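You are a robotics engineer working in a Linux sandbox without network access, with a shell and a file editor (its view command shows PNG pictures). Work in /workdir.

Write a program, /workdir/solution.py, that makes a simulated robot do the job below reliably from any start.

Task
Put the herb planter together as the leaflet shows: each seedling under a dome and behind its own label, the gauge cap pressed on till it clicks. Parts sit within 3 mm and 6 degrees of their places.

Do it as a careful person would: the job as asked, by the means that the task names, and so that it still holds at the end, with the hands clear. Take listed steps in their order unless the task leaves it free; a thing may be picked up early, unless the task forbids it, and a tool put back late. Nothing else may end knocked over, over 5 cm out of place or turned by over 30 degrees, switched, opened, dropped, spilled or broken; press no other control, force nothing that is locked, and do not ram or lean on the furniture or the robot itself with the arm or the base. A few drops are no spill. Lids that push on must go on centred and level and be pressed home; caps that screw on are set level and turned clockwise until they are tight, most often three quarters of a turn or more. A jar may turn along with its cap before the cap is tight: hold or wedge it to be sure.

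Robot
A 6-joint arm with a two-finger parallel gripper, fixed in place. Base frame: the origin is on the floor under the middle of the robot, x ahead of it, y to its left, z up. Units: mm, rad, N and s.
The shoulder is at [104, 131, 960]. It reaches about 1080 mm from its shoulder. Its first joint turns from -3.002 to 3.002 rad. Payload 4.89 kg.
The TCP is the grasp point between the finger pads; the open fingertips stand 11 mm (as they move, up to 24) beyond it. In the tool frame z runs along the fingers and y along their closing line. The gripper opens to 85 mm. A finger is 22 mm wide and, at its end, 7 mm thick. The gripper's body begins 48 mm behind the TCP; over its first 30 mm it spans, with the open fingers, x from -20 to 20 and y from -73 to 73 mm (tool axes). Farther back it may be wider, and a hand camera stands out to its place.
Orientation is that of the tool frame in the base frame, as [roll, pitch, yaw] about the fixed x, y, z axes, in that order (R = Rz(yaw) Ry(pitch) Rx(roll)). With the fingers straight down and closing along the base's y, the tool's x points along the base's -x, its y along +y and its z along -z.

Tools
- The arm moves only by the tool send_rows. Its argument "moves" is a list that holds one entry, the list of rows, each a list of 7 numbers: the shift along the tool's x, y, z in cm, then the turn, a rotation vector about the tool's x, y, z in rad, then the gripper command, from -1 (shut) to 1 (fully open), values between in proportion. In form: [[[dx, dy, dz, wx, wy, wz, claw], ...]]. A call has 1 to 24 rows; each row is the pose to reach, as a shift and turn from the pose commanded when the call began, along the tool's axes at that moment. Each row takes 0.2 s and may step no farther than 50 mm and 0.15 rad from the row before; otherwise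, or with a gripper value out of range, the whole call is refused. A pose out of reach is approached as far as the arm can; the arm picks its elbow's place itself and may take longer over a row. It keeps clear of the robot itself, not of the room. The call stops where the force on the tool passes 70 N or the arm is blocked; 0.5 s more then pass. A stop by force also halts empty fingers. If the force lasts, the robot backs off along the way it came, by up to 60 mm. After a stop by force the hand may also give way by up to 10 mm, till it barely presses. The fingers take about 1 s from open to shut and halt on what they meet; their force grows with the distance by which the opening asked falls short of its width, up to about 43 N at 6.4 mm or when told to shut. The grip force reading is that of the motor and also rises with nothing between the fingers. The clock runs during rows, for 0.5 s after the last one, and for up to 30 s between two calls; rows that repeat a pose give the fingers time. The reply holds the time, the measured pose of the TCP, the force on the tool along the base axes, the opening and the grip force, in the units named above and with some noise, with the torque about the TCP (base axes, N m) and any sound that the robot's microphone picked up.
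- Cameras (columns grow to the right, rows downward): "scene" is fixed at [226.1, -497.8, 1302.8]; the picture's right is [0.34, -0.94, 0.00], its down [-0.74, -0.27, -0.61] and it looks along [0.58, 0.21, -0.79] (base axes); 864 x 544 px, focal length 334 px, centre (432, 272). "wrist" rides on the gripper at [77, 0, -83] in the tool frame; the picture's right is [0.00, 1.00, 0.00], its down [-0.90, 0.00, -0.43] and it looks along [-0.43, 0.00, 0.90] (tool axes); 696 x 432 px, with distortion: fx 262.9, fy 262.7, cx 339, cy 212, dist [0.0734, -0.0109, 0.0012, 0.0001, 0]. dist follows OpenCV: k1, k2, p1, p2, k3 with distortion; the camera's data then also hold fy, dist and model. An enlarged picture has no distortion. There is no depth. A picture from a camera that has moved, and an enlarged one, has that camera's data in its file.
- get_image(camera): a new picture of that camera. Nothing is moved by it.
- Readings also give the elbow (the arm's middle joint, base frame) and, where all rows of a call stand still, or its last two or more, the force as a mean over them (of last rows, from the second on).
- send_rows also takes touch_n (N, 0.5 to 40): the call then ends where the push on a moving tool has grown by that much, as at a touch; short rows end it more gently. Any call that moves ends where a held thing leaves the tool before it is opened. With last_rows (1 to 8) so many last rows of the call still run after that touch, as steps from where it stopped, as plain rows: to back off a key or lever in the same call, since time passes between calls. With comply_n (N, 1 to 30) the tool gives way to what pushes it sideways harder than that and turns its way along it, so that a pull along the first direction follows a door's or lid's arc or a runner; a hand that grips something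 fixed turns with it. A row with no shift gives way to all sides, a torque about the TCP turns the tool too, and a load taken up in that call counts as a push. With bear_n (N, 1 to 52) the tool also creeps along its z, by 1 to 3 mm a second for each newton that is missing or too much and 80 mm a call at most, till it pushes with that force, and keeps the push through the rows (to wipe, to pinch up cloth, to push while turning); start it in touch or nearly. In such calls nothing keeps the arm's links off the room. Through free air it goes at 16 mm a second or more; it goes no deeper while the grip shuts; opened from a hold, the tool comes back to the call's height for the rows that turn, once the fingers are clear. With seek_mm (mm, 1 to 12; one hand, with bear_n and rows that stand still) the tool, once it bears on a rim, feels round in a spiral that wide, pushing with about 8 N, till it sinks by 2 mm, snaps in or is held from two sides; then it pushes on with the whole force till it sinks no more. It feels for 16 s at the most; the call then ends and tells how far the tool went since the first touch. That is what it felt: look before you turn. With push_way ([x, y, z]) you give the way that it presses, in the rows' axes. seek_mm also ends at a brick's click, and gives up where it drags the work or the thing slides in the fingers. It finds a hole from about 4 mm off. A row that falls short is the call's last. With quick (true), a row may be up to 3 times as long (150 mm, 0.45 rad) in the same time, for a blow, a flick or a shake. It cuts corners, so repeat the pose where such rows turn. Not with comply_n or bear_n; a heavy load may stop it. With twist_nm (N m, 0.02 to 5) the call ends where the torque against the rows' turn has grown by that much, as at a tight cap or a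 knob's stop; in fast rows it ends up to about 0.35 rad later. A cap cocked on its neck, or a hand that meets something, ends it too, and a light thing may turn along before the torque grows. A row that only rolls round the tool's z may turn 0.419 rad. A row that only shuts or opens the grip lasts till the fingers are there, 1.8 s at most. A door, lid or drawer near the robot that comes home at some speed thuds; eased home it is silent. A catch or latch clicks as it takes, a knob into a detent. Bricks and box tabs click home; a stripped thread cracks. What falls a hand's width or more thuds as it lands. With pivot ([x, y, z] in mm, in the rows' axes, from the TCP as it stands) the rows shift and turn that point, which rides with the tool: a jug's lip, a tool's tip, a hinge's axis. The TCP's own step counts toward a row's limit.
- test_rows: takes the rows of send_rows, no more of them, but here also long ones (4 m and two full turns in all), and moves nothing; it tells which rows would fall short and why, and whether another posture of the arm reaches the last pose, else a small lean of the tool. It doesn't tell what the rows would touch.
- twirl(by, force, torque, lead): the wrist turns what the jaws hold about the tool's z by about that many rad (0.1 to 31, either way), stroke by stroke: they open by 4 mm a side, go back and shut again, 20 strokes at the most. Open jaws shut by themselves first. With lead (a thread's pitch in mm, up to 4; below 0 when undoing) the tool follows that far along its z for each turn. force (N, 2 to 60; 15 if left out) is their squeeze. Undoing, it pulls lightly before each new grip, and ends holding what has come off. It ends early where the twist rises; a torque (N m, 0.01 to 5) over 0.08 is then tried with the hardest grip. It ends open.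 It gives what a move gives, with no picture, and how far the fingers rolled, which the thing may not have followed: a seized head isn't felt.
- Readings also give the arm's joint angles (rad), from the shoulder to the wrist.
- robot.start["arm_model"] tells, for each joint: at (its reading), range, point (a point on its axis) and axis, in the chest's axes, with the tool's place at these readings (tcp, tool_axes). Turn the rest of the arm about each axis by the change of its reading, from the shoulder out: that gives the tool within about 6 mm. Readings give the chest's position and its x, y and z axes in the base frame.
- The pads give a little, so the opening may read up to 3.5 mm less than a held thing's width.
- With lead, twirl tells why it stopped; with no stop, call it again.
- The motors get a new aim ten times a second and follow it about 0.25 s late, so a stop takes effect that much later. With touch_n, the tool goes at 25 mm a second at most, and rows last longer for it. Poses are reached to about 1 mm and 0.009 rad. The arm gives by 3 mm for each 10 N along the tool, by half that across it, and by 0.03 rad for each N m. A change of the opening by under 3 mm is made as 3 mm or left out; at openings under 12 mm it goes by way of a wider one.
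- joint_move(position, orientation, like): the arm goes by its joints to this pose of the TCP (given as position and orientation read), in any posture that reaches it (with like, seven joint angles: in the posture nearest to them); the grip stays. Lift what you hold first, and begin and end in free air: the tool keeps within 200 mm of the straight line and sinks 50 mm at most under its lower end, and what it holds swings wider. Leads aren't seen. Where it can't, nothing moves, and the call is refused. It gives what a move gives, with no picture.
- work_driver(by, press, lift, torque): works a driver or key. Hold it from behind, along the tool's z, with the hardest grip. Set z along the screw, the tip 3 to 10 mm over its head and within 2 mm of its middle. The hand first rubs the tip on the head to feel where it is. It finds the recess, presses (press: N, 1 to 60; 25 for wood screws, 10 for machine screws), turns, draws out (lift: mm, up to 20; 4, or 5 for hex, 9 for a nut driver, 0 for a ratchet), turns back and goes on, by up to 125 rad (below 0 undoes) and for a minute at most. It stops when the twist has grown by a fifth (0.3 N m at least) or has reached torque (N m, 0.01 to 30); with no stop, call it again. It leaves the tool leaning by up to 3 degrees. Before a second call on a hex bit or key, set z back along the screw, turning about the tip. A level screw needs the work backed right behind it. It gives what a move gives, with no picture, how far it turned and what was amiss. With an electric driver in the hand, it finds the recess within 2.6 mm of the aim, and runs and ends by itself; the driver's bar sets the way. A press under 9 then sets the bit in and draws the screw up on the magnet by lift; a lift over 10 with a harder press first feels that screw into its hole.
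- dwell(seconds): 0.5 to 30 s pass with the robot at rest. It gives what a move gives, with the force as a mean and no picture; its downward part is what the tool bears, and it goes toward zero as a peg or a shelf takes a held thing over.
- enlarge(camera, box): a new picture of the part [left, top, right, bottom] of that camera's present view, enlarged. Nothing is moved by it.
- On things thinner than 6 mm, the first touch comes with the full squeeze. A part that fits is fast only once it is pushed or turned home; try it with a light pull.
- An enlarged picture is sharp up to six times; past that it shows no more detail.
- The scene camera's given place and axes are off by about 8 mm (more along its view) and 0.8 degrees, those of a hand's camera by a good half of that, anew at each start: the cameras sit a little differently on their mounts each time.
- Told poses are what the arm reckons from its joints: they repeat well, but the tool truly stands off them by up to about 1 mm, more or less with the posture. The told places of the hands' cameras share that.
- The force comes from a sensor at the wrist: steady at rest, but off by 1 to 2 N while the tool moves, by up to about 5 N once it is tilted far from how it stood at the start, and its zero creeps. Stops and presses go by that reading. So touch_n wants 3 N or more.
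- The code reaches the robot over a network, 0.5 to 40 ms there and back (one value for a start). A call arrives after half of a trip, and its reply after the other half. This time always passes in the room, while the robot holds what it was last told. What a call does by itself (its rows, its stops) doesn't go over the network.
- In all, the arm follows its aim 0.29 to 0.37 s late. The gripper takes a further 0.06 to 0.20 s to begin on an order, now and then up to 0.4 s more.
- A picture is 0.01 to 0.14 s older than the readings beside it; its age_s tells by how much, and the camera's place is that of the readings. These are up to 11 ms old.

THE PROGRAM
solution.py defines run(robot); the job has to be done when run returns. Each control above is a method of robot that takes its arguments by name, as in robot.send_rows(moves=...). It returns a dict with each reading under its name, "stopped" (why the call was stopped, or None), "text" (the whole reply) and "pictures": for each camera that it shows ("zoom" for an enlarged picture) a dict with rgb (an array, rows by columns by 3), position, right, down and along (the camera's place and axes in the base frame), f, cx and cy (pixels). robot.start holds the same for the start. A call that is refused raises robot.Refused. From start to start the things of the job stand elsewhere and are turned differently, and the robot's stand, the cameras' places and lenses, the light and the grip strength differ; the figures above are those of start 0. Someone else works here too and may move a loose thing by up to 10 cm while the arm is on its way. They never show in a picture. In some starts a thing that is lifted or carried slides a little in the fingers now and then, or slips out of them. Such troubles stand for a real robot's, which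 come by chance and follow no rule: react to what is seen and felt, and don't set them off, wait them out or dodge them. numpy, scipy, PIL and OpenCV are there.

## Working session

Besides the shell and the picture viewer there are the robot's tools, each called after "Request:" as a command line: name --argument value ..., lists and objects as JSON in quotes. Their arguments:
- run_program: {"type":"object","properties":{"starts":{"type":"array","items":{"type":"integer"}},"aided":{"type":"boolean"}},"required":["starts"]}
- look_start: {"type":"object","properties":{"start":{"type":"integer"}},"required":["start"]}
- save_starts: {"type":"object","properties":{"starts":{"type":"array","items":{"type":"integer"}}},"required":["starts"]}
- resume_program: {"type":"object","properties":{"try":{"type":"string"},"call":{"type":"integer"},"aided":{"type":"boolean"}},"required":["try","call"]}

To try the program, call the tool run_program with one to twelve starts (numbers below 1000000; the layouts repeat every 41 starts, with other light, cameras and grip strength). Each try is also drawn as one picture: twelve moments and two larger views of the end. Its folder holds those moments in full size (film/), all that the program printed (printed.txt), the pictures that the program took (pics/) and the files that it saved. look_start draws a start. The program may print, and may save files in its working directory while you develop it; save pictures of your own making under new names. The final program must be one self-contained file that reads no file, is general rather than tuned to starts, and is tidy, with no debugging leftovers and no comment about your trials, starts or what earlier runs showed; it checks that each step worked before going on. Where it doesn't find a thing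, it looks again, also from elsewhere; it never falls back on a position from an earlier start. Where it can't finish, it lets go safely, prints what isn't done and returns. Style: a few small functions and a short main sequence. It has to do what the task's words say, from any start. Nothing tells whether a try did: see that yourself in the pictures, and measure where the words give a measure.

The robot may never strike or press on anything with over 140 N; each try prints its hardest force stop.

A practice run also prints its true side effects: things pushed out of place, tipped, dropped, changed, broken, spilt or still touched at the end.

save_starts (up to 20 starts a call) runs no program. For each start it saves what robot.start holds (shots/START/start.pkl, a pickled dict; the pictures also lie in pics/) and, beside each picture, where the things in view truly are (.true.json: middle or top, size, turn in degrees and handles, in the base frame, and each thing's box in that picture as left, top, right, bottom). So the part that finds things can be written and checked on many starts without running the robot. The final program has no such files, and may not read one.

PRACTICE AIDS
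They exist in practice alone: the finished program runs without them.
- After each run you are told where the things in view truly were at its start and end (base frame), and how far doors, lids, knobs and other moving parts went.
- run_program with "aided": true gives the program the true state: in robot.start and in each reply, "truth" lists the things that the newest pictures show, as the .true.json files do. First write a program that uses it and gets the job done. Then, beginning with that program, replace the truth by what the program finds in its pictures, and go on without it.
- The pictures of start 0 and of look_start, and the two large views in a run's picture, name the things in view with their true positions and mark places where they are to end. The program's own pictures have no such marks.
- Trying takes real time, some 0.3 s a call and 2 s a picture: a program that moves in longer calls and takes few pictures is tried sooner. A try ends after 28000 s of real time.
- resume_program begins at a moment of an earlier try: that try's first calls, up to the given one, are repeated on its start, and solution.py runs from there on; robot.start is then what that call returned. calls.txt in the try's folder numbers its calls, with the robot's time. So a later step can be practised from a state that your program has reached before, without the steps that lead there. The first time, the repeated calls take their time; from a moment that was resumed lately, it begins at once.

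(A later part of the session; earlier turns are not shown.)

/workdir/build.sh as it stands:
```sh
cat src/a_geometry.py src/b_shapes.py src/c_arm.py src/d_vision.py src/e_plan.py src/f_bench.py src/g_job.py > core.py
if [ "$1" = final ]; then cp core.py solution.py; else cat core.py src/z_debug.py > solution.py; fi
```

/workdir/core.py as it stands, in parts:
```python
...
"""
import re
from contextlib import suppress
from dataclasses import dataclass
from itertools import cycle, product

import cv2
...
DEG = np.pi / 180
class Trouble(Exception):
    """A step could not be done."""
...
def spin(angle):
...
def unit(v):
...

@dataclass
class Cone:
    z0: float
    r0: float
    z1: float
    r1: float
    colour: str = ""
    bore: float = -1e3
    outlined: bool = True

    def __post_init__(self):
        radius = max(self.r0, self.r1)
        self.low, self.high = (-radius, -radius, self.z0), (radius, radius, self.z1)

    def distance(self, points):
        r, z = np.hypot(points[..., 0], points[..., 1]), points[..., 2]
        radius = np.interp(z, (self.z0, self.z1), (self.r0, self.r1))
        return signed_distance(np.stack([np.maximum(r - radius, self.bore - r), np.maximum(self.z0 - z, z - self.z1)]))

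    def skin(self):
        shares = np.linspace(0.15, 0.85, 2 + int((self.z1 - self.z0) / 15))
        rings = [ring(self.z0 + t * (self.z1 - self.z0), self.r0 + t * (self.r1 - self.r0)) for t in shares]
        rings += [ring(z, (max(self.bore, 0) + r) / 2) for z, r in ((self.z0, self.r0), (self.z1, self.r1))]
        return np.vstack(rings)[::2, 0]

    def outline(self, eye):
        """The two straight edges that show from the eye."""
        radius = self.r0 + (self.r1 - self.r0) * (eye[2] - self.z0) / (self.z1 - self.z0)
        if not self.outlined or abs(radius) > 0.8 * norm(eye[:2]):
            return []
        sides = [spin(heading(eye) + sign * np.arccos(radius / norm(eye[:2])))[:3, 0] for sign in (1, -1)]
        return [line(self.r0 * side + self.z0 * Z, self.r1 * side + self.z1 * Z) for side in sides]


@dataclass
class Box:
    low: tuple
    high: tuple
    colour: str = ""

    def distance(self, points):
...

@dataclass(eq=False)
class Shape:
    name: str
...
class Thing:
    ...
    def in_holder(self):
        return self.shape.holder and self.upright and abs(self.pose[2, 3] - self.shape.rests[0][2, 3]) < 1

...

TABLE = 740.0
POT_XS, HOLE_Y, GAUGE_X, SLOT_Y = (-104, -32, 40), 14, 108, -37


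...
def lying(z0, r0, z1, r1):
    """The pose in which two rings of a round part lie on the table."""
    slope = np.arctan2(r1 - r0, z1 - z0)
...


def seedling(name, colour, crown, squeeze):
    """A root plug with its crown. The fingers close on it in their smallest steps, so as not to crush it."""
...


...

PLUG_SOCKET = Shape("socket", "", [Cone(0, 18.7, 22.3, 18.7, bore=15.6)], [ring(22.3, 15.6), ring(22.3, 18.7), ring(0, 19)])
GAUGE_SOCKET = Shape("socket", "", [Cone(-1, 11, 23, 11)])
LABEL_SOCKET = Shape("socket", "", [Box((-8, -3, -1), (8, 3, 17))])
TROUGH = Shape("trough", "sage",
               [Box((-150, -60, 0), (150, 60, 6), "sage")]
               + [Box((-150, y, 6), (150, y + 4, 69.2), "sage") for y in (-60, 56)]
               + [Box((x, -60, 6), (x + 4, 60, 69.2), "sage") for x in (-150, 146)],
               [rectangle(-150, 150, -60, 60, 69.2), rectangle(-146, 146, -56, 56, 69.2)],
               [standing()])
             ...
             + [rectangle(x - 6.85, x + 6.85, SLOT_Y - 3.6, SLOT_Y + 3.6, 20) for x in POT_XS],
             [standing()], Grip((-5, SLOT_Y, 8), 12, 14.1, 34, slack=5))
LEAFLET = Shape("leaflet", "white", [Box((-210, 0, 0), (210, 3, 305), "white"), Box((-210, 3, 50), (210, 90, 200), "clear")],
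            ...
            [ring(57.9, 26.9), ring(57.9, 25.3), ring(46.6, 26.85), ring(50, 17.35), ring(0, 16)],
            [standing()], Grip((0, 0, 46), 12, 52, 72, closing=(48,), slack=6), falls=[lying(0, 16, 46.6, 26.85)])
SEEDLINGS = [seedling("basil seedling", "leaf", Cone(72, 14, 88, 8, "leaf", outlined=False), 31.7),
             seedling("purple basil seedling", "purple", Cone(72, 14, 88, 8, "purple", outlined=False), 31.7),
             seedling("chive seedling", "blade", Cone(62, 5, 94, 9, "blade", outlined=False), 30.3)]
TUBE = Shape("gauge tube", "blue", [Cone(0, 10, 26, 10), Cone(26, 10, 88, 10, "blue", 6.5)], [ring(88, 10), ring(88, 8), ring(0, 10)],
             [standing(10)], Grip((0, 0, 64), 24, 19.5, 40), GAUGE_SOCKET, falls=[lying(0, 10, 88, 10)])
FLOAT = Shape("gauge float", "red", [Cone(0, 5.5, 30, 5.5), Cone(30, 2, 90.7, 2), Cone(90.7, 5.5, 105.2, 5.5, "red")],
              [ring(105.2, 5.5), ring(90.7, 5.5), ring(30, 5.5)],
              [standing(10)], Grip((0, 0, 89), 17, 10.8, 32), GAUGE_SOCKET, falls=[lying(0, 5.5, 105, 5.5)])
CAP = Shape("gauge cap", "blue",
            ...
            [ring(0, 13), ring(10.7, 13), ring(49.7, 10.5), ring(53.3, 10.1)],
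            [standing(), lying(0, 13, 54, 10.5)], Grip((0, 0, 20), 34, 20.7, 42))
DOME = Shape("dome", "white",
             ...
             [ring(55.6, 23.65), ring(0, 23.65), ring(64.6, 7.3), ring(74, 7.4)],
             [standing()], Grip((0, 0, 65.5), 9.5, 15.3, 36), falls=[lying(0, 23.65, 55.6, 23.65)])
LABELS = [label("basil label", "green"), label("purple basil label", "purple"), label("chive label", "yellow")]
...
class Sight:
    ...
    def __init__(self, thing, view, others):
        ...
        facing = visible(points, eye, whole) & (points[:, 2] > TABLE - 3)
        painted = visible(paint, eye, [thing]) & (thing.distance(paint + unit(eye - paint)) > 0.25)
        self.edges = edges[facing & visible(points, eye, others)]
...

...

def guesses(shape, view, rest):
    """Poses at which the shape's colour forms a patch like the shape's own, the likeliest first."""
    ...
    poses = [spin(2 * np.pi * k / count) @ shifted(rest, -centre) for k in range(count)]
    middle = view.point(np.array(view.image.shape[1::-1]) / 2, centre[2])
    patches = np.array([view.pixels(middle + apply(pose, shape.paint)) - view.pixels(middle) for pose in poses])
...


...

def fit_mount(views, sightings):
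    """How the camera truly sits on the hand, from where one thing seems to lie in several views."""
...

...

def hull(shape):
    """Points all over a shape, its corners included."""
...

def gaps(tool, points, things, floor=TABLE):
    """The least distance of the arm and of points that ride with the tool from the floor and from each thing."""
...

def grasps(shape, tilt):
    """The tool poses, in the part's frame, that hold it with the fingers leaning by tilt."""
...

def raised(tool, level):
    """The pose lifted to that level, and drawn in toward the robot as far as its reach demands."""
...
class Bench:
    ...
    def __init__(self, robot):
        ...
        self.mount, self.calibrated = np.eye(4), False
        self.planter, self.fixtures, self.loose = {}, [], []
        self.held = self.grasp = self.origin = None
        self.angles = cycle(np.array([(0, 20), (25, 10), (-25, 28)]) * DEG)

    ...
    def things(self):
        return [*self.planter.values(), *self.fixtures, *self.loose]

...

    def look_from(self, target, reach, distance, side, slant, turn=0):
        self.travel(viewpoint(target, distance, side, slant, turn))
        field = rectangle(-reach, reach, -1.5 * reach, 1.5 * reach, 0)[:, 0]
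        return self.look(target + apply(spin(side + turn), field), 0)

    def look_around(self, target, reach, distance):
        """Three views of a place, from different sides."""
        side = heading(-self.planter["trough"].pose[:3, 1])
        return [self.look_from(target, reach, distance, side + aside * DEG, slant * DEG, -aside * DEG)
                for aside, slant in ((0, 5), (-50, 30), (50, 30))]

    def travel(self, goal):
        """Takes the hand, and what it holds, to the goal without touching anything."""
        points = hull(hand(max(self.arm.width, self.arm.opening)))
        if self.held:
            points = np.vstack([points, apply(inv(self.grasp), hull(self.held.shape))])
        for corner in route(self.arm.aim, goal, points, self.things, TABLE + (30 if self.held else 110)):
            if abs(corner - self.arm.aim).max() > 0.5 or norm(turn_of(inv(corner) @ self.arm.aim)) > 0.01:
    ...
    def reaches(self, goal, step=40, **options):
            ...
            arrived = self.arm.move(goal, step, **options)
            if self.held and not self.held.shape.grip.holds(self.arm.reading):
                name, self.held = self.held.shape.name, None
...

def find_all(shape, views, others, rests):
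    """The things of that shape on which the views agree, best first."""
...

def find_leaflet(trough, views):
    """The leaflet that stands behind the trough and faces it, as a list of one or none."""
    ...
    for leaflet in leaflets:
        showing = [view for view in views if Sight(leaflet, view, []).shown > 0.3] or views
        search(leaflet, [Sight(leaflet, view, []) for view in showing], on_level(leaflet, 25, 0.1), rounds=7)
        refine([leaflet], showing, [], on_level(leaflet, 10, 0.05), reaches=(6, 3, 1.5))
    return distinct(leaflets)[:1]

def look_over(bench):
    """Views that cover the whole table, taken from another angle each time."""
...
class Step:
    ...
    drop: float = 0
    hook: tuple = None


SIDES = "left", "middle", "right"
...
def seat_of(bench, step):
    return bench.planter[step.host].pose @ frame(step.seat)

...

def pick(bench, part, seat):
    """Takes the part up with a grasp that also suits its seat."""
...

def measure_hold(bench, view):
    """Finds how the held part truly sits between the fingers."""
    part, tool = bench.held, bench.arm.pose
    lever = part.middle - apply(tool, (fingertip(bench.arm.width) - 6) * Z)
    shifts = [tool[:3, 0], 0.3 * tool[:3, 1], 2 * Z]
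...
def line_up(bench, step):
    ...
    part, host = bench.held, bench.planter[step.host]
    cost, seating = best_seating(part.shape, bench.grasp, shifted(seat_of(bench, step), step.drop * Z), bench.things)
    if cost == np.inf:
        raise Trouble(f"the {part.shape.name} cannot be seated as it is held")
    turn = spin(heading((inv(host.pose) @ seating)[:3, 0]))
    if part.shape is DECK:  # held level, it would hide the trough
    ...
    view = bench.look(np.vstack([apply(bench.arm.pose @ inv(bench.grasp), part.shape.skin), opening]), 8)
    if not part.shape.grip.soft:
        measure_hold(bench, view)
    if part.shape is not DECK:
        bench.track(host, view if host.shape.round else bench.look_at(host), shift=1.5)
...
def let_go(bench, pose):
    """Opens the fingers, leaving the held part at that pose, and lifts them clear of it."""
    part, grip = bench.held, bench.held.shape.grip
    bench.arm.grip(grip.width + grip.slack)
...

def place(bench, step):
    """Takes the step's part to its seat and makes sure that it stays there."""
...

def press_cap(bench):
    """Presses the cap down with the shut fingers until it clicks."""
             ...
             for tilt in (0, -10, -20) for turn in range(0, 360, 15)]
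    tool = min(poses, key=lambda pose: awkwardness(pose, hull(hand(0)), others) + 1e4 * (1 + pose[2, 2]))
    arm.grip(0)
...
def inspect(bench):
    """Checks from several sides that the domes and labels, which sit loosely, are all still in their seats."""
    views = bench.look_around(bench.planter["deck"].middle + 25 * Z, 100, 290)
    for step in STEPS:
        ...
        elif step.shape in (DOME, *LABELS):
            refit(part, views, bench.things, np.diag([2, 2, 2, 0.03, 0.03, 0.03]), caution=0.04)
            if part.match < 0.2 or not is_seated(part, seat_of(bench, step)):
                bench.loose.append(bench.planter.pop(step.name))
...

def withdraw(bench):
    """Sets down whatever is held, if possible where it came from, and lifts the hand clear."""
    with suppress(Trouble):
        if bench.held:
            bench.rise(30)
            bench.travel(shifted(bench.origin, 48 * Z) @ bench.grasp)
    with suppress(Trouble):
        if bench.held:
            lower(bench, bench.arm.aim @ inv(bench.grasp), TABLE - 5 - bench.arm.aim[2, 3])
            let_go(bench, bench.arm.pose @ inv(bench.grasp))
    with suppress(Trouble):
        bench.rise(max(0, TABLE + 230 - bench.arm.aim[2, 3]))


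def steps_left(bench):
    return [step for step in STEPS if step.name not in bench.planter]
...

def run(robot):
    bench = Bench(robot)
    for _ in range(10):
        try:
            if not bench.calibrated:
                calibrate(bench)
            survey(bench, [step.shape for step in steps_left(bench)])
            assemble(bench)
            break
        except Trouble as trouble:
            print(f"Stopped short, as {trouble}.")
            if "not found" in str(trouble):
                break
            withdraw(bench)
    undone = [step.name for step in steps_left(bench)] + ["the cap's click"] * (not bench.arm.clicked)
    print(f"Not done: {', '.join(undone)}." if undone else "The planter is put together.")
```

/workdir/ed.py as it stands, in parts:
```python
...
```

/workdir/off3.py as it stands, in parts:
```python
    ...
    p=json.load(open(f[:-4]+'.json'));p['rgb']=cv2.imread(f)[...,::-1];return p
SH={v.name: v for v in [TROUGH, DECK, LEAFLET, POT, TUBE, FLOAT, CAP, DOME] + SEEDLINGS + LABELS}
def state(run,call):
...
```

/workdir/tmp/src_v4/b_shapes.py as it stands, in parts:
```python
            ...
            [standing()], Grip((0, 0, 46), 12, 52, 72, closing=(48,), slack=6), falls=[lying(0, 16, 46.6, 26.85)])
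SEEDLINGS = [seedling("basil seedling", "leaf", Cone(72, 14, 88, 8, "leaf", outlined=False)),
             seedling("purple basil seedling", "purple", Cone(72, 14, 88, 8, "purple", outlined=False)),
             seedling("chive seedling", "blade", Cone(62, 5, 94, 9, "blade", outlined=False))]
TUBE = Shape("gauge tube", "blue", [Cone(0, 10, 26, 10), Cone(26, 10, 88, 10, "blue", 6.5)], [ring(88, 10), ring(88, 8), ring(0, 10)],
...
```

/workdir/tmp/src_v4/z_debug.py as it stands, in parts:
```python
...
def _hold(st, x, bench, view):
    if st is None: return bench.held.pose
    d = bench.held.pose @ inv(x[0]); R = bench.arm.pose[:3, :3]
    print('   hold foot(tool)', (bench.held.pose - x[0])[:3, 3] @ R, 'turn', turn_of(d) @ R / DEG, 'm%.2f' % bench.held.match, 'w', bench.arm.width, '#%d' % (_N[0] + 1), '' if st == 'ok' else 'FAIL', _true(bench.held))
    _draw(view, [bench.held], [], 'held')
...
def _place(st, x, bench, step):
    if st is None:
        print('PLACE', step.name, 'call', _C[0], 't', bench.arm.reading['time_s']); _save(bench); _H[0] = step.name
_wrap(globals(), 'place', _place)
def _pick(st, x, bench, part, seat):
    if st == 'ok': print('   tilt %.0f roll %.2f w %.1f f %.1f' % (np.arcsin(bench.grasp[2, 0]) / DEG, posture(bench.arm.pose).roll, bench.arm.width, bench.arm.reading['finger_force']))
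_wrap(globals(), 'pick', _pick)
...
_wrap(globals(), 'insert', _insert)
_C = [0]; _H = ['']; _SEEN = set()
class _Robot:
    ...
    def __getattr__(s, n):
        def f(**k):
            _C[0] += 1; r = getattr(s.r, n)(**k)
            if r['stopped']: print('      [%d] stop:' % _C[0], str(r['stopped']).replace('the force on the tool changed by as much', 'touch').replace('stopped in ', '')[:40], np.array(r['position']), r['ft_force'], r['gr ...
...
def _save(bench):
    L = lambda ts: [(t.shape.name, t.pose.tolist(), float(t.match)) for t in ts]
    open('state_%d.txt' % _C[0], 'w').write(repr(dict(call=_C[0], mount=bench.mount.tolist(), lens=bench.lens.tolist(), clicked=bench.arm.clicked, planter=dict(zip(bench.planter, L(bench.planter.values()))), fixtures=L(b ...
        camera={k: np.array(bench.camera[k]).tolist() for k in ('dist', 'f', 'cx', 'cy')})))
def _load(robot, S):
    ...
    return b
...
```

View /workdir/tmp/s.jpg

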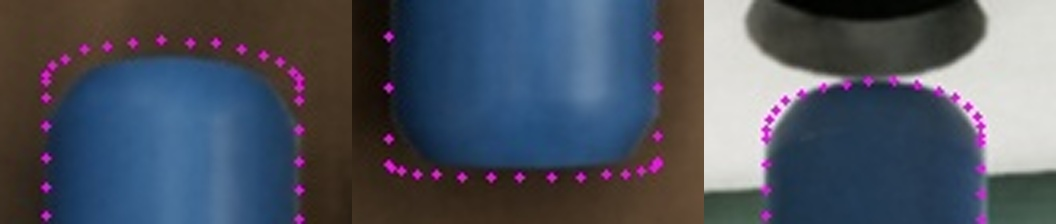

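```bash
cd /workdir && cp -r src tmp/src_v5 && python3 - <<'E'
from ed import F
F('a_geometry').rep('''import re
from contextlib import suppress
from dataclasses import dataclass
''','''import re
from collections import Counter
from contextlib import suppress
from dataclasses import dataclass, replace
''')
b=F('b_shapes')
b.between('@dataclass\nclass Grip','@dataclass(eq=False)\nclass Thing','''@dataclass
class Grip:
    """A way to hold a part: from `foot` upward over `length`, where it is `width` thick.

    The hand comes `wide` open, leaning by one of the `tilts` and turned by one of the `turns`, with
    the pads at most `deepest` past the part's axis. It feels its way `sink` further down and goes
    through the `closing` openings. A `soft` part is held so lightly that the fingers cannot feel it.
    """
    foot: tuple
    length: float
    width: float
    wide: float
    closing: tuple = (0,)
    slack: float = 8
    tilts: range = range(0, 91, 5)
    turns: range = range(0, 360, 10)
    deepest: float = np.inf
    sink: float = 0
    soft: bool = False

    def holds(self, reading):
        firm = reading["finger_force"] > 1.5 and 0.5 * self.width < reading["gripper_width"] < self.width + 3.5
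        return firm or self.soft


@dataclass(eq=False)
class Shape:
    """A kind of thing: the poses it `rests` in as laid out, and those it `falls` into."""
    name: str
    colour: str
    solids: list
    edges: list = ()
    rests: list = ()
    grips: list = ()
    holder: "Shape" = None
    falls: list = ()

    def __post_init__(self):
        self.round = isinstance(self.solids[0], Cone)
        self.skin = np.vstack([solid.skin() for solid in self.solids])
        self.hull = np.vstack([self.skin] + [solid.corners() for solid in self.solids if isinstance(solid, Box)])
        self.paint = np.vstack([solid.skin() for solid in self.solids if solid.colour == self.colour])
        self.middle = (self.skin.min(axis=0) + self.skin.max(axis=0)) / 2
        self.size = norm(self.skin - self.middle, axis=1).max()


''')
b.rep('''        return self.shape.holder and self.upright and abs(self.pose[2, 3] - self.shape.rests[0][2, 3]) < 1''','''        return self.shape.holder and self.upright and abs(self.pose[2, 3] - self.shape.rests[0][2, 3]) < 3''')
b.between('def seedling(','PLUG_SOCKET =','''def gentle_grip(squeeze, tilts):
    """Closes on a seedling in the hand's smallest steps, then stays still for the fingers to settle."""
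    closing = squeeze + 6.2, squeeze + 3.1, *[squeeze] * 4
    return Grip((0, 0, 45), 15, 31, 50, closing, slack=11, tilts=tilts, soft=True)


def seedling(name, colour, crown):
    """A root plug under a crown. Upright pads meet a broad crown before they meet the plug."""
    grips = [gentle_grip(31.7 if crown.r0 > 10 else 30.3, range(0, 26, 5)), gentle_grip(30.3, range(30, 91, 5))]
    return Shape(name, colour, [Cone(0, 11.5, 59.5, 16.1), crown], [ring(59.5, 16.1), ring(0, 11.5)],
                 [standing(5)], grips, PLUG_SOCKET, falls=[lying(0, 11.5, 59.5, 16.1)])


def label(name, colour):
    """A plate on a stem, lettered toward -y. It is held by its faces or, lying flat, by its edges."""
    edges = [loop((-23, y, 24), (23, y, 24), (23, y, 48), (-23, y, 48)) for y in (-1.5, 1.5)]
    edges += [line((x, y, 4), (x, y, 24)) for x, y in product((-6, 6), (-1.5, 1.5))]
    edges += [line((side * x, -1.5, z), (side * x, 1.5, z)) for side in (1, -1) for x, z in ((6, 0), (23, 24), (23, 48))]
    grips = [Grip((0, 0, 30), 18, 2.7, 22, slack=11, turns=range(0, 360, 180)),
             Grip((0, 0, 20), 30, 46, 56, tilts=range(50, 91, 5), turns=range(90, 360, 180), deepest=-0.5, sink=2.5)]
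    flat = [standing(1.5) @ frame(turn=90 * DEG * Y) @ spin(side * 90 * DEG) for side in (1, -1)]
    return Shape(name, colour, [Box((-23, -1.5, 24), (23, 1.5, 48), colour), Box((-6, -1.5, 0), (6, 1.5, 24), colour)],
                 edges, [standing(10)], grips, LABEL_SOCKET, falls=flat)


''')
b.rep('''LABEL_SOCKET = Shape("socket", "", [Box((-8, -3, -1), (8, 3, 17))])
''','''LABEL_SOCKET = Shape("socket", "", [Box((-8, -3, -1), (8, 3, 17))])
TRAY = Shape("tray", "clear", [Box((-105, -29, 0), (105, 29, 5), "clear")]
             + [Box((x - 17, -17, 5), (x + 17, 17, 27), "clear") for x in (-72, 0, 72)])
BOARD = Shape("board", "clear", [Box((-115, -15, 0), (115, 75, 10), "clear"), Box((-107, -6, 10), (107, 6, 24), "clear")]
              + [Box((x - r, 56 - r, 10), (x + r, 56 + r, 34), "clear") for x, r in ((-40, 14), (40, 10))])
''')
b.rep('Grip((-5, SLOT_Y, 8), 12, 14.1, 34, slack=5))','[Grip((-5, SLOT_Y, 8), 12, 14.1, 34, slack=5, turns=range(0, 360, 180))])')
b.rep('''[standing()], Grip((0, 0, 46), 12, 52, 72, closing=(48,), slack=6), falls=[lying(0, 16, 46.6, 26.85)])''','''[standing()], [Grip((0, 0, 46), 11, 52, 72, closing=(48,), slack=6)],
            falls=[lying(0, 16, 46.6, 26.85), standing(58) @ FLIP])''')
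b.rep('"leaf", outlined=False), 31.7)','"leaf", outlined=False))').rep('"purple", outlined=False), 31.7)','"purple", outlined=False))').rep('"blade", outlined=False), 30.3)','"blade", outlined=False))')
b.between('TUBE = Shape','FLOAT = Shape','''TUBE = Shape("gauge tube", "blue", [Cone(0, 7, 4, 10, "blue"), Cone(4, 10, 88, 10, "blue", 6.5)],
             [ring(88, 10), ring(88, 8), ring(0, 7)],
             [standing(10)], [Grip((0, 0, 64), 24, 19.5, 40)], GAUGE_SOCKET, falls=[lying(0, 10, 88, 10)])
''')
b.rep('Grip((0, 0, 89), 17, 10.8, 32)','[Grip((0, 0, 89), 17, 10.8, 32, deepest=3.5)]').rep('Grip((0, 0, 20), 34, 20.7, 42))','[Grip((0, 0, 20), 34, 20.7, 42)], falls=[standing(53.3) @ FLIP])').rep('Grip((0, 0, 65.5), 9.5, 15.3, 36)','[Grip((0, 0, 65.5), 9.5, 15.3, 36)]')
b.rep('''TABLE = 740.0
''','''TABLE = 740.0
FLIP = frame(turn=np.pi * X)
''').rep('''    """The pose in which two rings of a round part lie on the table."""''','''    """The pose in which two rings of a round part lie on the table, its top toward +x."""''')

d=F('d_vision')
d.rep('painted = visible(paint, eye, [thing]) &','painted = visible(paint, eye, whole) &')
d.between('def guesses(','    middle = view.point','''def tumbled(thing):
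    """The spread of poses of a thing that may lean on others."""
    return np.diag([2 + 0.05 * thing.shape.size] * 3 + [min(0.12, 10 / thing.shape.size)] * 3)


def headings(shape, rest):
    """The resting pose turned every way that looks different, with the middle of its colour at the origin."""
    count = 1 if shape.round and abs(rest[2, 2]) > 0.8 else 24
    return [spin(2 * np.pi * k / count) @ shifted(rest, -apply(rest, shape.paint).mean(axis=0)) for k in range(count)]


def guesses(shape, view, rest):
    """Poses at which the shape's colour forms a patch like the shape's own, the likeliest first."""
    centre, poses = apply(rest, shape.paint).mean(axis=0), headings(shape, rest)
''')
d.rep('''def fit_mount(''','''def stray_colour(shape, views, others, grid):
    """The spots in the grid where the views agree on the shape's colour and no known thing explains it."""
    votes, count = np.zeros((2, len(grid)))
    for view in views:
        scale = view.focal / (view.pose[2, 3] - TABLE)
        free = np.ones(view.image.shape[:2], np.float32)
        for thing in (other for other in others if other.shape not in (TROUGH, DECK, TRAY, BOARD)):
            outline = cv2.convexHull(view.pixels(apply(thing.pose, thing.shape.hull)).clip(-5e3, 5e3).astype(np.int32))
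            cv2.polylines(cv2.fillConvexPoly(free, outline, 0), [outline], True, 0, int(10 * scale) + 1)
        layer, sigma, at = view.colour(shape.colour) * free, 0.5 * shape.paint.std(axis=0).mean() * scale, view.pixels(grid)
        votes += view.read(blurred(layer, sigma) - blurred(layer, 3 * sigma), at)
        count += view.read(free, at)
    scores, spots = votes / (count + 2), []
    while len(spots) < 5 and scores.max() > 0.02:
        near = norm(grid - grid[scores.argmax()], axis=1) < shape.size
        spots.append(grid[near & (scores > 0.7 * scores.max())].mean(axis=0))
        scores[near] = 0
    return spots


def fit_anyhow(shape, spot, views, others, known=()):
    """The thing, standing, lying or leaning, that best matches the views and has its colour at the spot."""
    things = [Thing(shape, shifted(pose, spot)) for rest in (*shape.rests, *shape.falls) for pose in headings(shape, rest)]
    things.sort(key=lambda t: -search(t, [Sight(t, view, others) for view in views], tumbled(t), rounds=3))
    things = things[:5] + [Thing(shape, pose) for pose in known]
    for thing, scale in product(things, (1, 0.5)):
        refit(thing, views, others, scale * tumbled(thing))
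    return max(things, key=lambda t: t.match - 0.05 * max(0, TABLE - 2 - apply(t.pose, shape.hull)[:, 2].min()))


def read_label(label, views):
    """Turns a label's model round if the face in view tells that its lettering is on the other side."""
    eyes = [apply(inv(label.pose), view.pose[:3, 3]) - label.shape.middle for view in views]
    eye, view = max(zip(eyes, views), key=lambda pair: abs(unit(pair[0])[1]))
    face = np.array(list(product(range(-16, 17), [1.5 * np.sign(eye[1])], range(30, 43))))
    lettered = abs(view.read(view.edges, view.pixels(apply(label.pose, face)))).mean() > 0.12
    label.pose = label.pose @ spin(np.pi * (lettered == (eye[1] > 0)))


def fit_mount(''')

e=F('e_plan')
e.between('def hull(','def gaps(','')
e.between('def grasps(','def raised(','''def grasps(grip, tilt):
    """The tool poses, in the part's frame, that hold it with the fingers leaning by tilt."""
    dip, side = abs(np.sin(tilt)), np.sign(tilt)
    toward_corner = np.clip(11 - (grip.length - 9) / max(dip, 1e-3), 0, 8)
    past = (11 + toward_corner) * np.cos(tilt)
    further = (dip > 0.6) * (min(max(past, 4), grip.deepest) - past)
    contact = frame(side * further * X) @ leaning(tilt) @ frame((side * toward_corner, 0, -fingertip(grip.width)))
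    return [frame(grip.foot + (11 - toward_corner) * dip * Z) @ spin(turn * DEG) @ contact for turn in grip.turns]


def best_seating(shape, grip, grasp, seat, things):
    """The cost and the part's pose for putting it in its seat; a round part may be turned at will."""
    points = np.vstack([hand(grip.width + slack).hull for slack in (0, grip.slack)])
    seats = [seat @ spin(turn) for turn in np.arange(0, 360, 10 if shape.round else 360) * DEG]
    return min(((awkwardness(pose @ grasp, points, things), pose) for pose in seats), key=lambda option: option[0])


def best_grasp(part, seat, things):
    """The grip and the grasp that best suit both the part's place and its seat, or None."""
    others, least, best = [thing for thing in things if thing is not part], np.inf, None
    for grip in part.shape.grips:
        points = np.vstack([hand(opening).hull for opening in (grip.wide, grip.width)])
        ends = [np.eye(4)] + [frame((2 * grip.foot[2] + grip.length) * Z) @ FLIP] * bool(seat[2, 2] < 0.8)
        for tilt, side, end in product(grip.tilts, (-1, 1), ends):
            if tilt**2 / 8 >= least:
                break
            options = [end @ grasp for grasp in grasps(grip, side * tilt * DEG)]
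            options = [(awkwardness(part.pose @ grasp, points, others) + tilt**2 / 8, grasp) for grasp in options]
            for cost, grasp in sorted(options, key=lambda option: option[0])[:1 if part.shape.round else 2]:
                if cost < least:
                    cost += best_seating(part.shape, grip, grasp, seat, others)[0]
                if cost < least:
                    least, best = cost, (grip, grasp)
    return best


''')

f=F('f_bench')
f.rep('''        self.planter, self.fixtures, self.loose = {}, [], []
        self.held = self.grasp = self.origin = None
''','''        self.planter, self.fixtures, self.loose = {}, {}, []
        self.held = self.grip = self.grasp = self.origin = None
        self.upset = False
''').rep('*self.fixtures, *self.loose]','*self.fixtures.values(), *self.loose]')
f.between('    def look_from','    def travel','''    def look_from(self, target, reach, distance, side, slant, turn=0):
        """A picture of a place from that side, taken from farther off if things are in the way."""
        for backing in range(0, 300, 20):
            tool = viewpoint(target, distance + backing, side, slant, turn)
            if gaps(tool, hand(85).hull, self.things, TABLE + 40).min() > 20:
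                break
        self.travel(tool)
        field = rectangle(-reach, reach, -1.5 * reach, 1.5 * reach, 0)[:, 0]
        return self.look(target + apply(spin(side + turn), field), 0)

    def look_around(self, target, reach):
        """Four close views of a place, from different sides."""
        side = heading(-self.planter["trough"].pose[:3, 1])
        return [self.look_from(target, reach, 280, side + aside * DEG, slant * DEG, -aside * DEG)
                for aside, slant in ((0, 0), (-55, 30), (0, 42), (55, 30))]

''')
f.rep('points = hull(hand(max(self.arm.width, self.arm.opening)))','points = hand(max(self.arm.width, self.arm.opening)).hull').rep('hull(self.held.shape))','self.held.shape.hull)').rep('not self.held.shape.grip.holds(','not self.grip.holds(')
f.between('def find_all(','def find_leaflet','''def showing(thing, views, others):
    return [view for view in views if Sight(thing, view, others).shown > 0.6]


def find_all(shape, views, others, rests):
    """The things of that shape, in one of the resting poses, on which the views agree; best first."""
    found = distinct([thing for view in views for thing in detect(shape, view, others, rests) if thing.match > 0.25])
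    for thing in found:
        seen = showing(thing, views, others)
        if seen:
            refit(thing, seen, others, on_level(thing, 3, 0.05))
        thing.match *= min(1, 0.4 + 0.3 * len(seen))
    return [thing for thing in distinct(found) if thing.match > 0.25]


def find_strays(bench, shape, views):
    """What might be things of that shape, wherever and however they have fallen."""
    grid = apply(bench.planter["trough"].pose, np.mgrid[-620:580:6, -330:430:6, 2:130:6].reshape(3, -1).T)
    found = []
    for spot in stray_colour(shape, views, bench.things, grid):
        nearest = sorted((view for view in views if view.holds(view.pixels(spot), 20)),
                         key=lambda view: norm(view.pose[:3, 3] - spot))
        if nearest:
            found.append(fit_anyhow(shape, spot, nearest[:4], bench.things))
    return found


def examine(bench, part, seat=None):
    """Looks closely at a part that may have fallen or been knocked, and tells whether it is there."""
    views = bench.look_around(part.middle, part.shape.size + 30)
    others = [thing for thing in bench.things if thing is not part]
    found = fit_anyhow(part.shape, apply(part.pose, part.shape.paint).mean(axis=0), views, others, [part.pose])
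    if seat is not None:
        seated = Thing(part.shape, seat)
        if refit(seated, views, others, on_level(seated, 1), caution=0.04) > max(0.2, found.match - 0.06):
            found = seated
    part.pose, part.match = found.pose, found.match
    if part.shape in LABELS:
        read_label(part, views)
    return part.match > 0.22


''')
f.rep('''        showing = [view for view in views if Sight(leaflet, view, []).shown > 0.3] or views
        search(leaflet, [Sight(leaflet, view, []) for view in showing], on_level(leaflet, 25, 0.1), rounds=7)
        refine([leaflet], showing, [],''','''        seen = [view for view in views if Sight(leaflet, view, []).shown > 0.3] or views
        search(leaflet, [Sight(leaflet, view, []) for view in seen], on_level(leaflet, 25, 0.1), rounds=7)
        refine([leaflet], seen, [],''')
f.between('def look_over(',None,'''def find_stands(bench):
    """The tray and the board, where all three of their seedlings or labels still stand in them."""
    for stand, shapes in (TRAY, SEEDLINGS), (BOARD, LABELS):
        places = np.array([thing.pose[:2, 3] for thing in bench.loose if thing.shape in shapes and thing.in_holder])
        if len(places) == 3:
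            along = np.linalg.svd(places - places.mean(axis=0))[2][0]
            pose = frame((*places.mean(axis=0), TABLE), heading(along) * Z)
            yield Thing(stand, facing(pose, bench.planter["trough"].pose[:3, 1]))


def still_there(thing, views, others):
    enough, seen = max(0.25, 0.6 * thing.match), showing(thing, views, others)
    return seen and refit(thing, seen, others, on_level(thing, 2), caution=0.04) > enough


def look_over(bench):
    """Views that cover the whole table, from another angle each time. The planter is followed if it has moved."""
    if not bench.planter:
        trough = bench.planter["trough"] = find_anywhere(bench, TROUGH)
        trough.pose = facing(trough.pose, trough.middle - BASE)
    trough = bench.planter["trough"]
    aside, slant = next(bench.angles)
    spots = [(x, y, 30) for row, y in enumerate((-150, 30, 210)) for x in (380, 120, -140, -400)[::(-1) ** row]]
    views = [bench.look_from(spot, 180, 410, heading(-trough.pose[:3, 1]) + aside, slant, -aside)
             for spot in apply(trough.pose, np.array(spots))]
    top = bench.planter.get("deck", trough)
    if top is trough or not still_there(replace(top), views, [thing for thing in bench.things if thing is not top]):
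        for found in find_all(top.shape, views, [], [frame(top.pose[2, 3] * Z)])[:1]:
            moved = facing(found.pose, top.pose[:3, 1]) @ inv(top.pose)
            for thing in bench.planter.values():
                thing.pose = moved @ thing.pose
    return views


def survey(bench, wanted):
    """Finds the planter, the leaflet and the parts that are still wanted, looking again while any is missing."""
    def apart(thing):
        return all(other.distance(thing.middle) > 5 and norm(other.middle - thing.middle) > 20 for other in bench.loose)

    for _ in range(3):
        views = look_over(bench)
        trough = bench.planter["trough"]
        if LEAFLET not in bench.fixtures:
            bench.fixtures.update((LEAFLET, leaflet) for leaflet in find_leaflet(trough, views))
        bench.loose = [thing for thing in bench.loose if still_there(thing, views, bench.things)]
        missing = Counter(wanted) - Counter(thing.shape for thing in bench.loose)
        found = [thing for shape in missing for thing in find_all(shape, views, bench.things, shape.rests)]
        found += [thing for shape in missing if bench.upset for thing in find_strays(bench, shape, views)]
        for thing in sorted(found, key=lambda t: -t.match + max(0, norm(t.middle - trough.middle) - 550) / 500):
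            if thing.shape in LABELS:
                thing.pose = facing(thing.pose, trough.pose[:3, 1])
            if missing[thing.shape] and thing.match > 0.08 and apart(thing):
                if not bench.upset or (examine(bench, thing) and apart(thing)):
                    bench.loose.append(thing)
                    missing[thing.shape] -= 1
        bench.fixtures.update((stand.shape, stand) for stand in find_stands(bench))
        if LEAFLET in bench.fixtures and not any(missing.values()):
            return
        bench.upset |= any(missing.values())
''')

g=F('g_job')
g.rep('''    hook: tuple = None
''','''    hook: tuple = None
    turn: float = 0
''').rep('frame(step.seat)','frame(step.seat, step.turn * Z)')
g.between('def pick(','def measure_hold','''def plan(bench, part, step):
    return best_grasp(part, shifted(seat_of(bench, step), step.drop * Z), bench.things)


def pick(bench, part, choice):
    """Takes the part up with the chosen grip and grasp."""
    if not choice:
        raise Trouble(f"no grasp reaches the {part.shape.name}")
    arm, (grip, grasp) = bench.arm, choice
    arm.opening = grip.wide
    tips = apply(part.pose @ grasp, fingertip(grip.width) * Z)[2]
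    above = apply(part.pose, part.shape.hull)[:, 2].max() + 18 - tips
    bench.travel(raised(part.pose @ grasp, (part.pose @ grasp)[2, 3] + max(above, TABLE + 135 - tips)))
    bench.track(part, bench.look_at(part, 40), shift=4)
    bench.move(shifted(part.pose @ grasp, above * Z), step=20)
    bench.track(part, bench.look_at(part))
    bench.move(shifted(part.pose @ grasp, (above - 4) * Z))
    bench.reaches(shifted(part.pose @ grasp, -grip.sink * Z), step=4, touch_n=4)
    if norm((arm.pose - part.pose @ grasp)[:3, 3]) > 4:
        raise Trouble(f"the fingers were blocked on their way to the {part.shape.name}")
    for opening in grip.closing:
        arm.grip(opening)
    bench.loose.remove(part)
    if not grip.holds(arm.reading):
        arm.grip(grip.wide)
        raise Trouble(f"the fingers missed the {part.shape.name}")
    bench.held, bench.grip, bench.grasp, bench.origin = part, grip, grasp, part.pose
    bench.rise(48)


''')
g.rep('''    """Finds how the held part truly sits between the fingers."""
    part, tool = bench.held, bench.arm.pose
''','''    """Finds how the held part truly sits between the fingers; of a soft part, only that it is there."""
    part, tool = bench.held, bench.arm.pose
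    if bench.grip.soft:
        if sum(Sight(part, view, []).rate(part.pose[None]))[0] < 0.25:
            raise Trouble(f"the {part.shape.name} is not seen in the fingers")
        return
''').rep('''    if not part.shape.grip.soft:
        measure_hold(bench, view)
''','''    measure_hold(bench, view)
''')
g.rep('''    cost, seating = best_seating(part.shape, bench.grasp, shifted(seat_of(bench, step), step.drop * Z), bench.things)
''','''    goal = shifted(seat_of(bench, step), step.drop * Z)
    cost, seating = best_seating(part.shape, bench.grip, bench.grasp, goal, bench.things)
''').rep('turn = spin(heading((inv(host.pose) @ seating)[:3, 0]))','turn = inv(goal) @ seating')
g.rep('part, grip = bench.held, bench.held.shape.grip','part, grip = bench.held, bench.grip')
g.between('def place(','def press_cap','''def set_down(bench, pose):
    """Takes the held part over the pose and lowers it till it is there or touches."""
    bench.travel(shifted(pose, 48 * Z) @ bench.grasp)
    bench.move(shifted(pose, 46 * Z) @ bench.grasp)
    lower(bench, pose, -1)
    let_go(bench, bench.arm.pose @ inv(bench.grasp))


def lay_aside(bench, part):
    """Lays an awkwardly fallen part on a free spot of the table, its top toward the robot."""
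    spots = apply(bench.planter["trough"].pose, np.mgrid[-360:361:20, -200:101:20, 10:11].reshape(3, -1).T)
    room = np.min([thing.distance(spots) for thing in bench.things if thing is not part], axis=0)
    spot = spots[np.argmax(np.minimum(room, 130) - 0.3 * abs(norm((spots - BASE)[:, :2], axis=1) - 680))]
    for rest in (pose for pose in (*part.shape.rests, *part.shape.falls) if abs(pose[2, 2]) < 0.5):
        pose = spin(heading(BASE - spot)) @ rest
        pose = shifted(pose, (spot - apply(pose, part.shape.middle)) * (1, 1, 0))
        if choice := best_grasp(part, pose, bench.things):
            pick(bench, part, choice)
            return set_down(bench, best_seating(part.shape, *choice, pose, bench.things)[1])


def turn_about(bench, part, step):
    """Brings a part that no grasp can take straight to its seat into a better pose, if there is one."""
    backward = replace(step, turn=np.pi)
    if part.shape in LABELS and (choice := plan(bench, part, backward)):
        pick(bench, part, choice)
        let_go(bench, insert(bench, backward))
    else:
        lay_aside(bench, part)
    examine(bench, part)


def place(bench, step):
    """Takes the step's part to its seat and makes sure that it stays there."""
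    seat = seat_of(bench, step)
    parts = [thing for thing in bench.loose if thing.shape is step.shape]
    part = min(parts, key=lambda thing: norm(thing.middle - seat[:3, 3]), default=None)
    if not part or (bench.upset and not examine(bench, part, seat)):
        raise Trouble(f"the {step.name} was not found")
    if not is_seated(part, seat):
        choice = plan(bench, part, step)
        for _ in range(2):
            if not choice:
                turn_about(bench, part, step)
                choice = plan(bench, part, step)
        pick(bench, part, choice)
        let_go(bench, insert(bench, step))
        bench.track(part, bench.look_at(part), shift=1.5)
    bench.loose.remove(part)
    bench.planter[step.name] = part


''')
g.rep('hull(hand(0))','hand(0).hull')
g.rep('''bench.look_around(bench.planter["deck"].middle + 25 * Z, 100, 290)''','''bench.look_around(bench.planter["deck"].middle + 25 * Z, 100)''')
g.rep('''            refit(part, views, bench.things, np.diag([2, 2, 2, 0.03, 0.03, 0.03]), caution=0.04)
''','''            for scale in 1, 0.5:
                refit(part, views, bench.things, scale * np.diag([2, 2, 2, 0.08, 0.08, 0.08]), rounds=5, caution=0.02)
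            if step.shape in LABELS:
                read_label(part, views)
''')
g.between('def withdraw(','def steps_left','''def withdraw(bench):
    """Sets down whatever is held, if possible where it came from, and lifts the hand clear."""
    with suppress(Trouble):
        if bench.held:
            bench.rise(30)
            set_down(bench, bench.origin)
    with suppress(Trouble):
        if bench.held:
            lower(bench, bench.arm.aim @ inv(bench.grasp), TABLE - 5 - bench.arm.aim[2, 3])
            let_go(bench, bench.arm.pose @ inv(bench.grasp))
    with suppress(Trouble):
        bench.rise(max(0, TABLE + 230 - bench.arm.aim[2, 3]))


''')
g.between('def run(robot)','    undone =','''def run(robot):
    bench, setbacks = Bench(robot), Counter()
    while setbacks[len(bench.planter)] < 6:
        try:
            if not bench.calibrated:
                calibrate(bench)
            survey(bench, [step.shape for step in steps_left(bench)])
            assemble(bench)
            break
        except Trouble as trouble:
            print(f"Stopped short, as {trouble}.")
            withdraw(bench)
            setbacks[len(bench.planter)] += 1
            bench.upset = True
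''')

z=F('z_debug')
z.rep("fixtures=L(bench.fixtures)","fixtures=L(bench.fixtures.values()), upset=bench.upset").rep("[TROUGH, DECK, LEAFLET,","[TROUGH, DECK, LEAFLET, TRAY, BOARD,")
z.rep("L(S['fixtures']), L(S['loose']);","{t.shape: t for t in L(S['fixtures'])}, L(S['loose']); b.fixtures.update((t.shape, t) for t in find_stands(b)); b.upset = S.get('upset', False);")
z.rep("def _pick(st, x, bench, part, seat):","def _pick(st, x, bench, part, choice):")
z.rep("print('   tilt %.0f roll %.2f w %.1f f %.1f' % (np.arcsin(bench.grasp[2, 0]) / DEG,","print('   tilt %.0f roll %.2f w %.1f f %.1f' % (np.arctan2(bench.grasp[2, 0], -bench.grasp[2, 2]) / DEG,")
z.rep('''_C = [0];''','''_V = []
def _around(st, x, bench, *a):
    if st == 'ok': _V[:] = x[1]
_wrap(Bench, 'look_around', _around)
def _examine(st, x, bench, part, seat=None):
    if st is None: return part.middle, part.match
    print('   examine', part.shape.name, x[0][0], 'm%.2f ->' % x[0][1], part.middle, 'tilt %.0f' % (np.arccos(np.clip(part.pose[2, 2], -1, 1)) / DEG), 'm%.2f' % part.match, '#%d' % (_N[0] + 1), '%.0fs' % x[2], _true(part))
    if st != 'ok': return
    ims = []
    for v in _V:
        im = np.clip(v.image, 0, 255).astype(np.uint8).copy()
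        for u, w in v.pixels(apply(part.pose, Sight(part, v, bench.things).edges[:, 0])):
            if abs(u) < 5000 and abs(w) < 5000: cv2.circle(im, (int(round(u)), int(round(w))), 1, (255, 0, 255), -1)
        ims.append(cv2.resize(im, (696, 432)))
    _N[0] += 1; cv2.imwrite('d%03d_exam_%s.jpg' % (_N[0], part.shape.name.replace(' ', '_')), np.vstack([np.hstack(ims[:2]), np.hstack(ims[2:])])[..., ::-1])
_wrap(globals(), 'examine', _examine)
def _strays(st, x, bench, shape, views):
    if st is None: _save(bench)
    if st == 'ok': print('   strays', shape.name, 'call', _C[0], '%.0fs' % x[2], ' '.join('%s/%.2f' % (t.middle.round(), t.match) for t in x[1]))
_wrap(globals(), 'find_strays', _strays)
def _about(st, x, bench, part, step):
    if st is None: print('  TURN ABOUT', part.shape.name)
_wrap(globals(), 'turn_about', _about)
_DROPS = {}; _D = dict(way=0, on=None); _B = [None]
def _inject(k):
    """Opens the hand in mid-carry, as a slip would."""
    b = _B[0]
    if b is None or not b.held: _D['way'] = 0; return False
    if not _DROPS.get(_H[0]): return False
    rows = k['moves'][0]; last = np.zeros(3)
    for i, row in enumerate(rows):
        _D['way'] += 10 * norm(np.array(row[:3]) - last); last = np.array(row[:3])
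        if _D['way'] > _DROPS[_H[0]][0]:
            for r in rows[i:]: r[6] = min(1, r[6] + 0.35)
            print('      DROP injected', _H[0], _DROPS[_H[0]].pop(0)); return True
_C = [0];''')
z.rep("            _C[0] += 1; r = getattr(s.r, n)(**k)","            if n == 'send_rows': _inject(k)\n            _C[0] += 1; r = getattr(s.r, n)(**k)")
z.rep("_save(bench); _H[0] = step.name","_save(bench); _H[0] = step.name; _B[0] = bench")
z.rep("print('   hold foot(tool)',","print('   hold foot(tool)', np.round(np.ravel(Sight(bench.held, view, []).rate(bench.held.pose[None])) * 100) if bench.grip.soft else '',").rep("    if st is None: return bench.held.pose\n","    if st is None: return bench.held.pose\n")
E
sh build.sh; python3 -m pyflakes core.py 2>/dev/null; sed -i 's/\[TROUGH, DECK, LEAFLET,/[TROUGH, DECK, LEAFLET, TRAY, BOARD,/' off3.py; python3 -c "import core"; for i in 260 262 264 266 268 270; do python3 -c "
import json;print($i,json.load(open('runs/042_start3/pics/${i}_zoom.json'))['position'])" 2>/dev/null; done; ls runs/042_start3/pics | grep png | tr '\n' ' ' | sed 's/_zoom.png//g' | cut -c1-900; grep enlarge runs/042_start3/calls.txt | cut -d' ' -f1 | tr '\n' ' ' | cut -c1-500
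```

```text
262 [687.3, -134.1, 1131.5]
264 [503.3, -318.8, 1130.6]
266 [319.9, -502.6, 1130.8]
268 [448.0, -629.6, 1130.8]
270 [631.4, -445.5, 1131.2]
000_scene.png 000_wrist.png 002 005 007 010 012 015 017 020 022 024 027 029 031 034 036 038 041 043 046 049 051 060 063 065 067 070 072 074 077 079 081 083 086 089 091 099 1000 1002 1004 101 107 109 112 121 122 129 131 133 142 143 150 152 155 163 164 171 174 176 187 193 196 198 209 215 217 220 230 237 239 241 251 253 255 257 259 262 264 266 268 270 272 274 279 281 283 285 287 289 291 293 296 298 300 302 305 307 315 316 342 343 369 370 403 405 407 409 411 414 416 418 420 422 424 426 429 431 439 440 466 467 493 494 526 528 530 532 534 536 538 540 542 544 547 549 551 553 562 564 567 569 571 573 575 577 579 581 583 585 587 590 598 599 605 609 611 619 627 629 631 639 644 657 659 666 672 674 676 684 691 693 695 703 709 711 713 721 722 728 731 733 741 742 767 768 794 795 806 809 811 819 820 825 827 830 832 835 837 839 841 843 845 847 849 851 853 855 857 860 862 869 870 896 897 922 923 935 937 9
2 4 6 8 10 12 14 16 18 20 22 24 26 28 30 32 34 36 38 40 42 49 51 53 55 57 59 61 63 65 67 69 71 73 75 82 84 89 91 93 101 102 108 110 112 120 121 127 129 131 139 140 146 148 150 160 166 168 170 180 186 188 190 200 206 208 210 219 221 223 225 227 229 231 233 235 237 239 241 245 247 249 251 253 255 257 259 261 263 265 267 269 271 279 280 305 306 331 332 363 365 367 369 371 373 375 377 379 381 383 385 387 389 397 398 423 424 449 450 481 483 485 487 489 491 493 495 497 499 501 503 505 507 516 518 520 
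```

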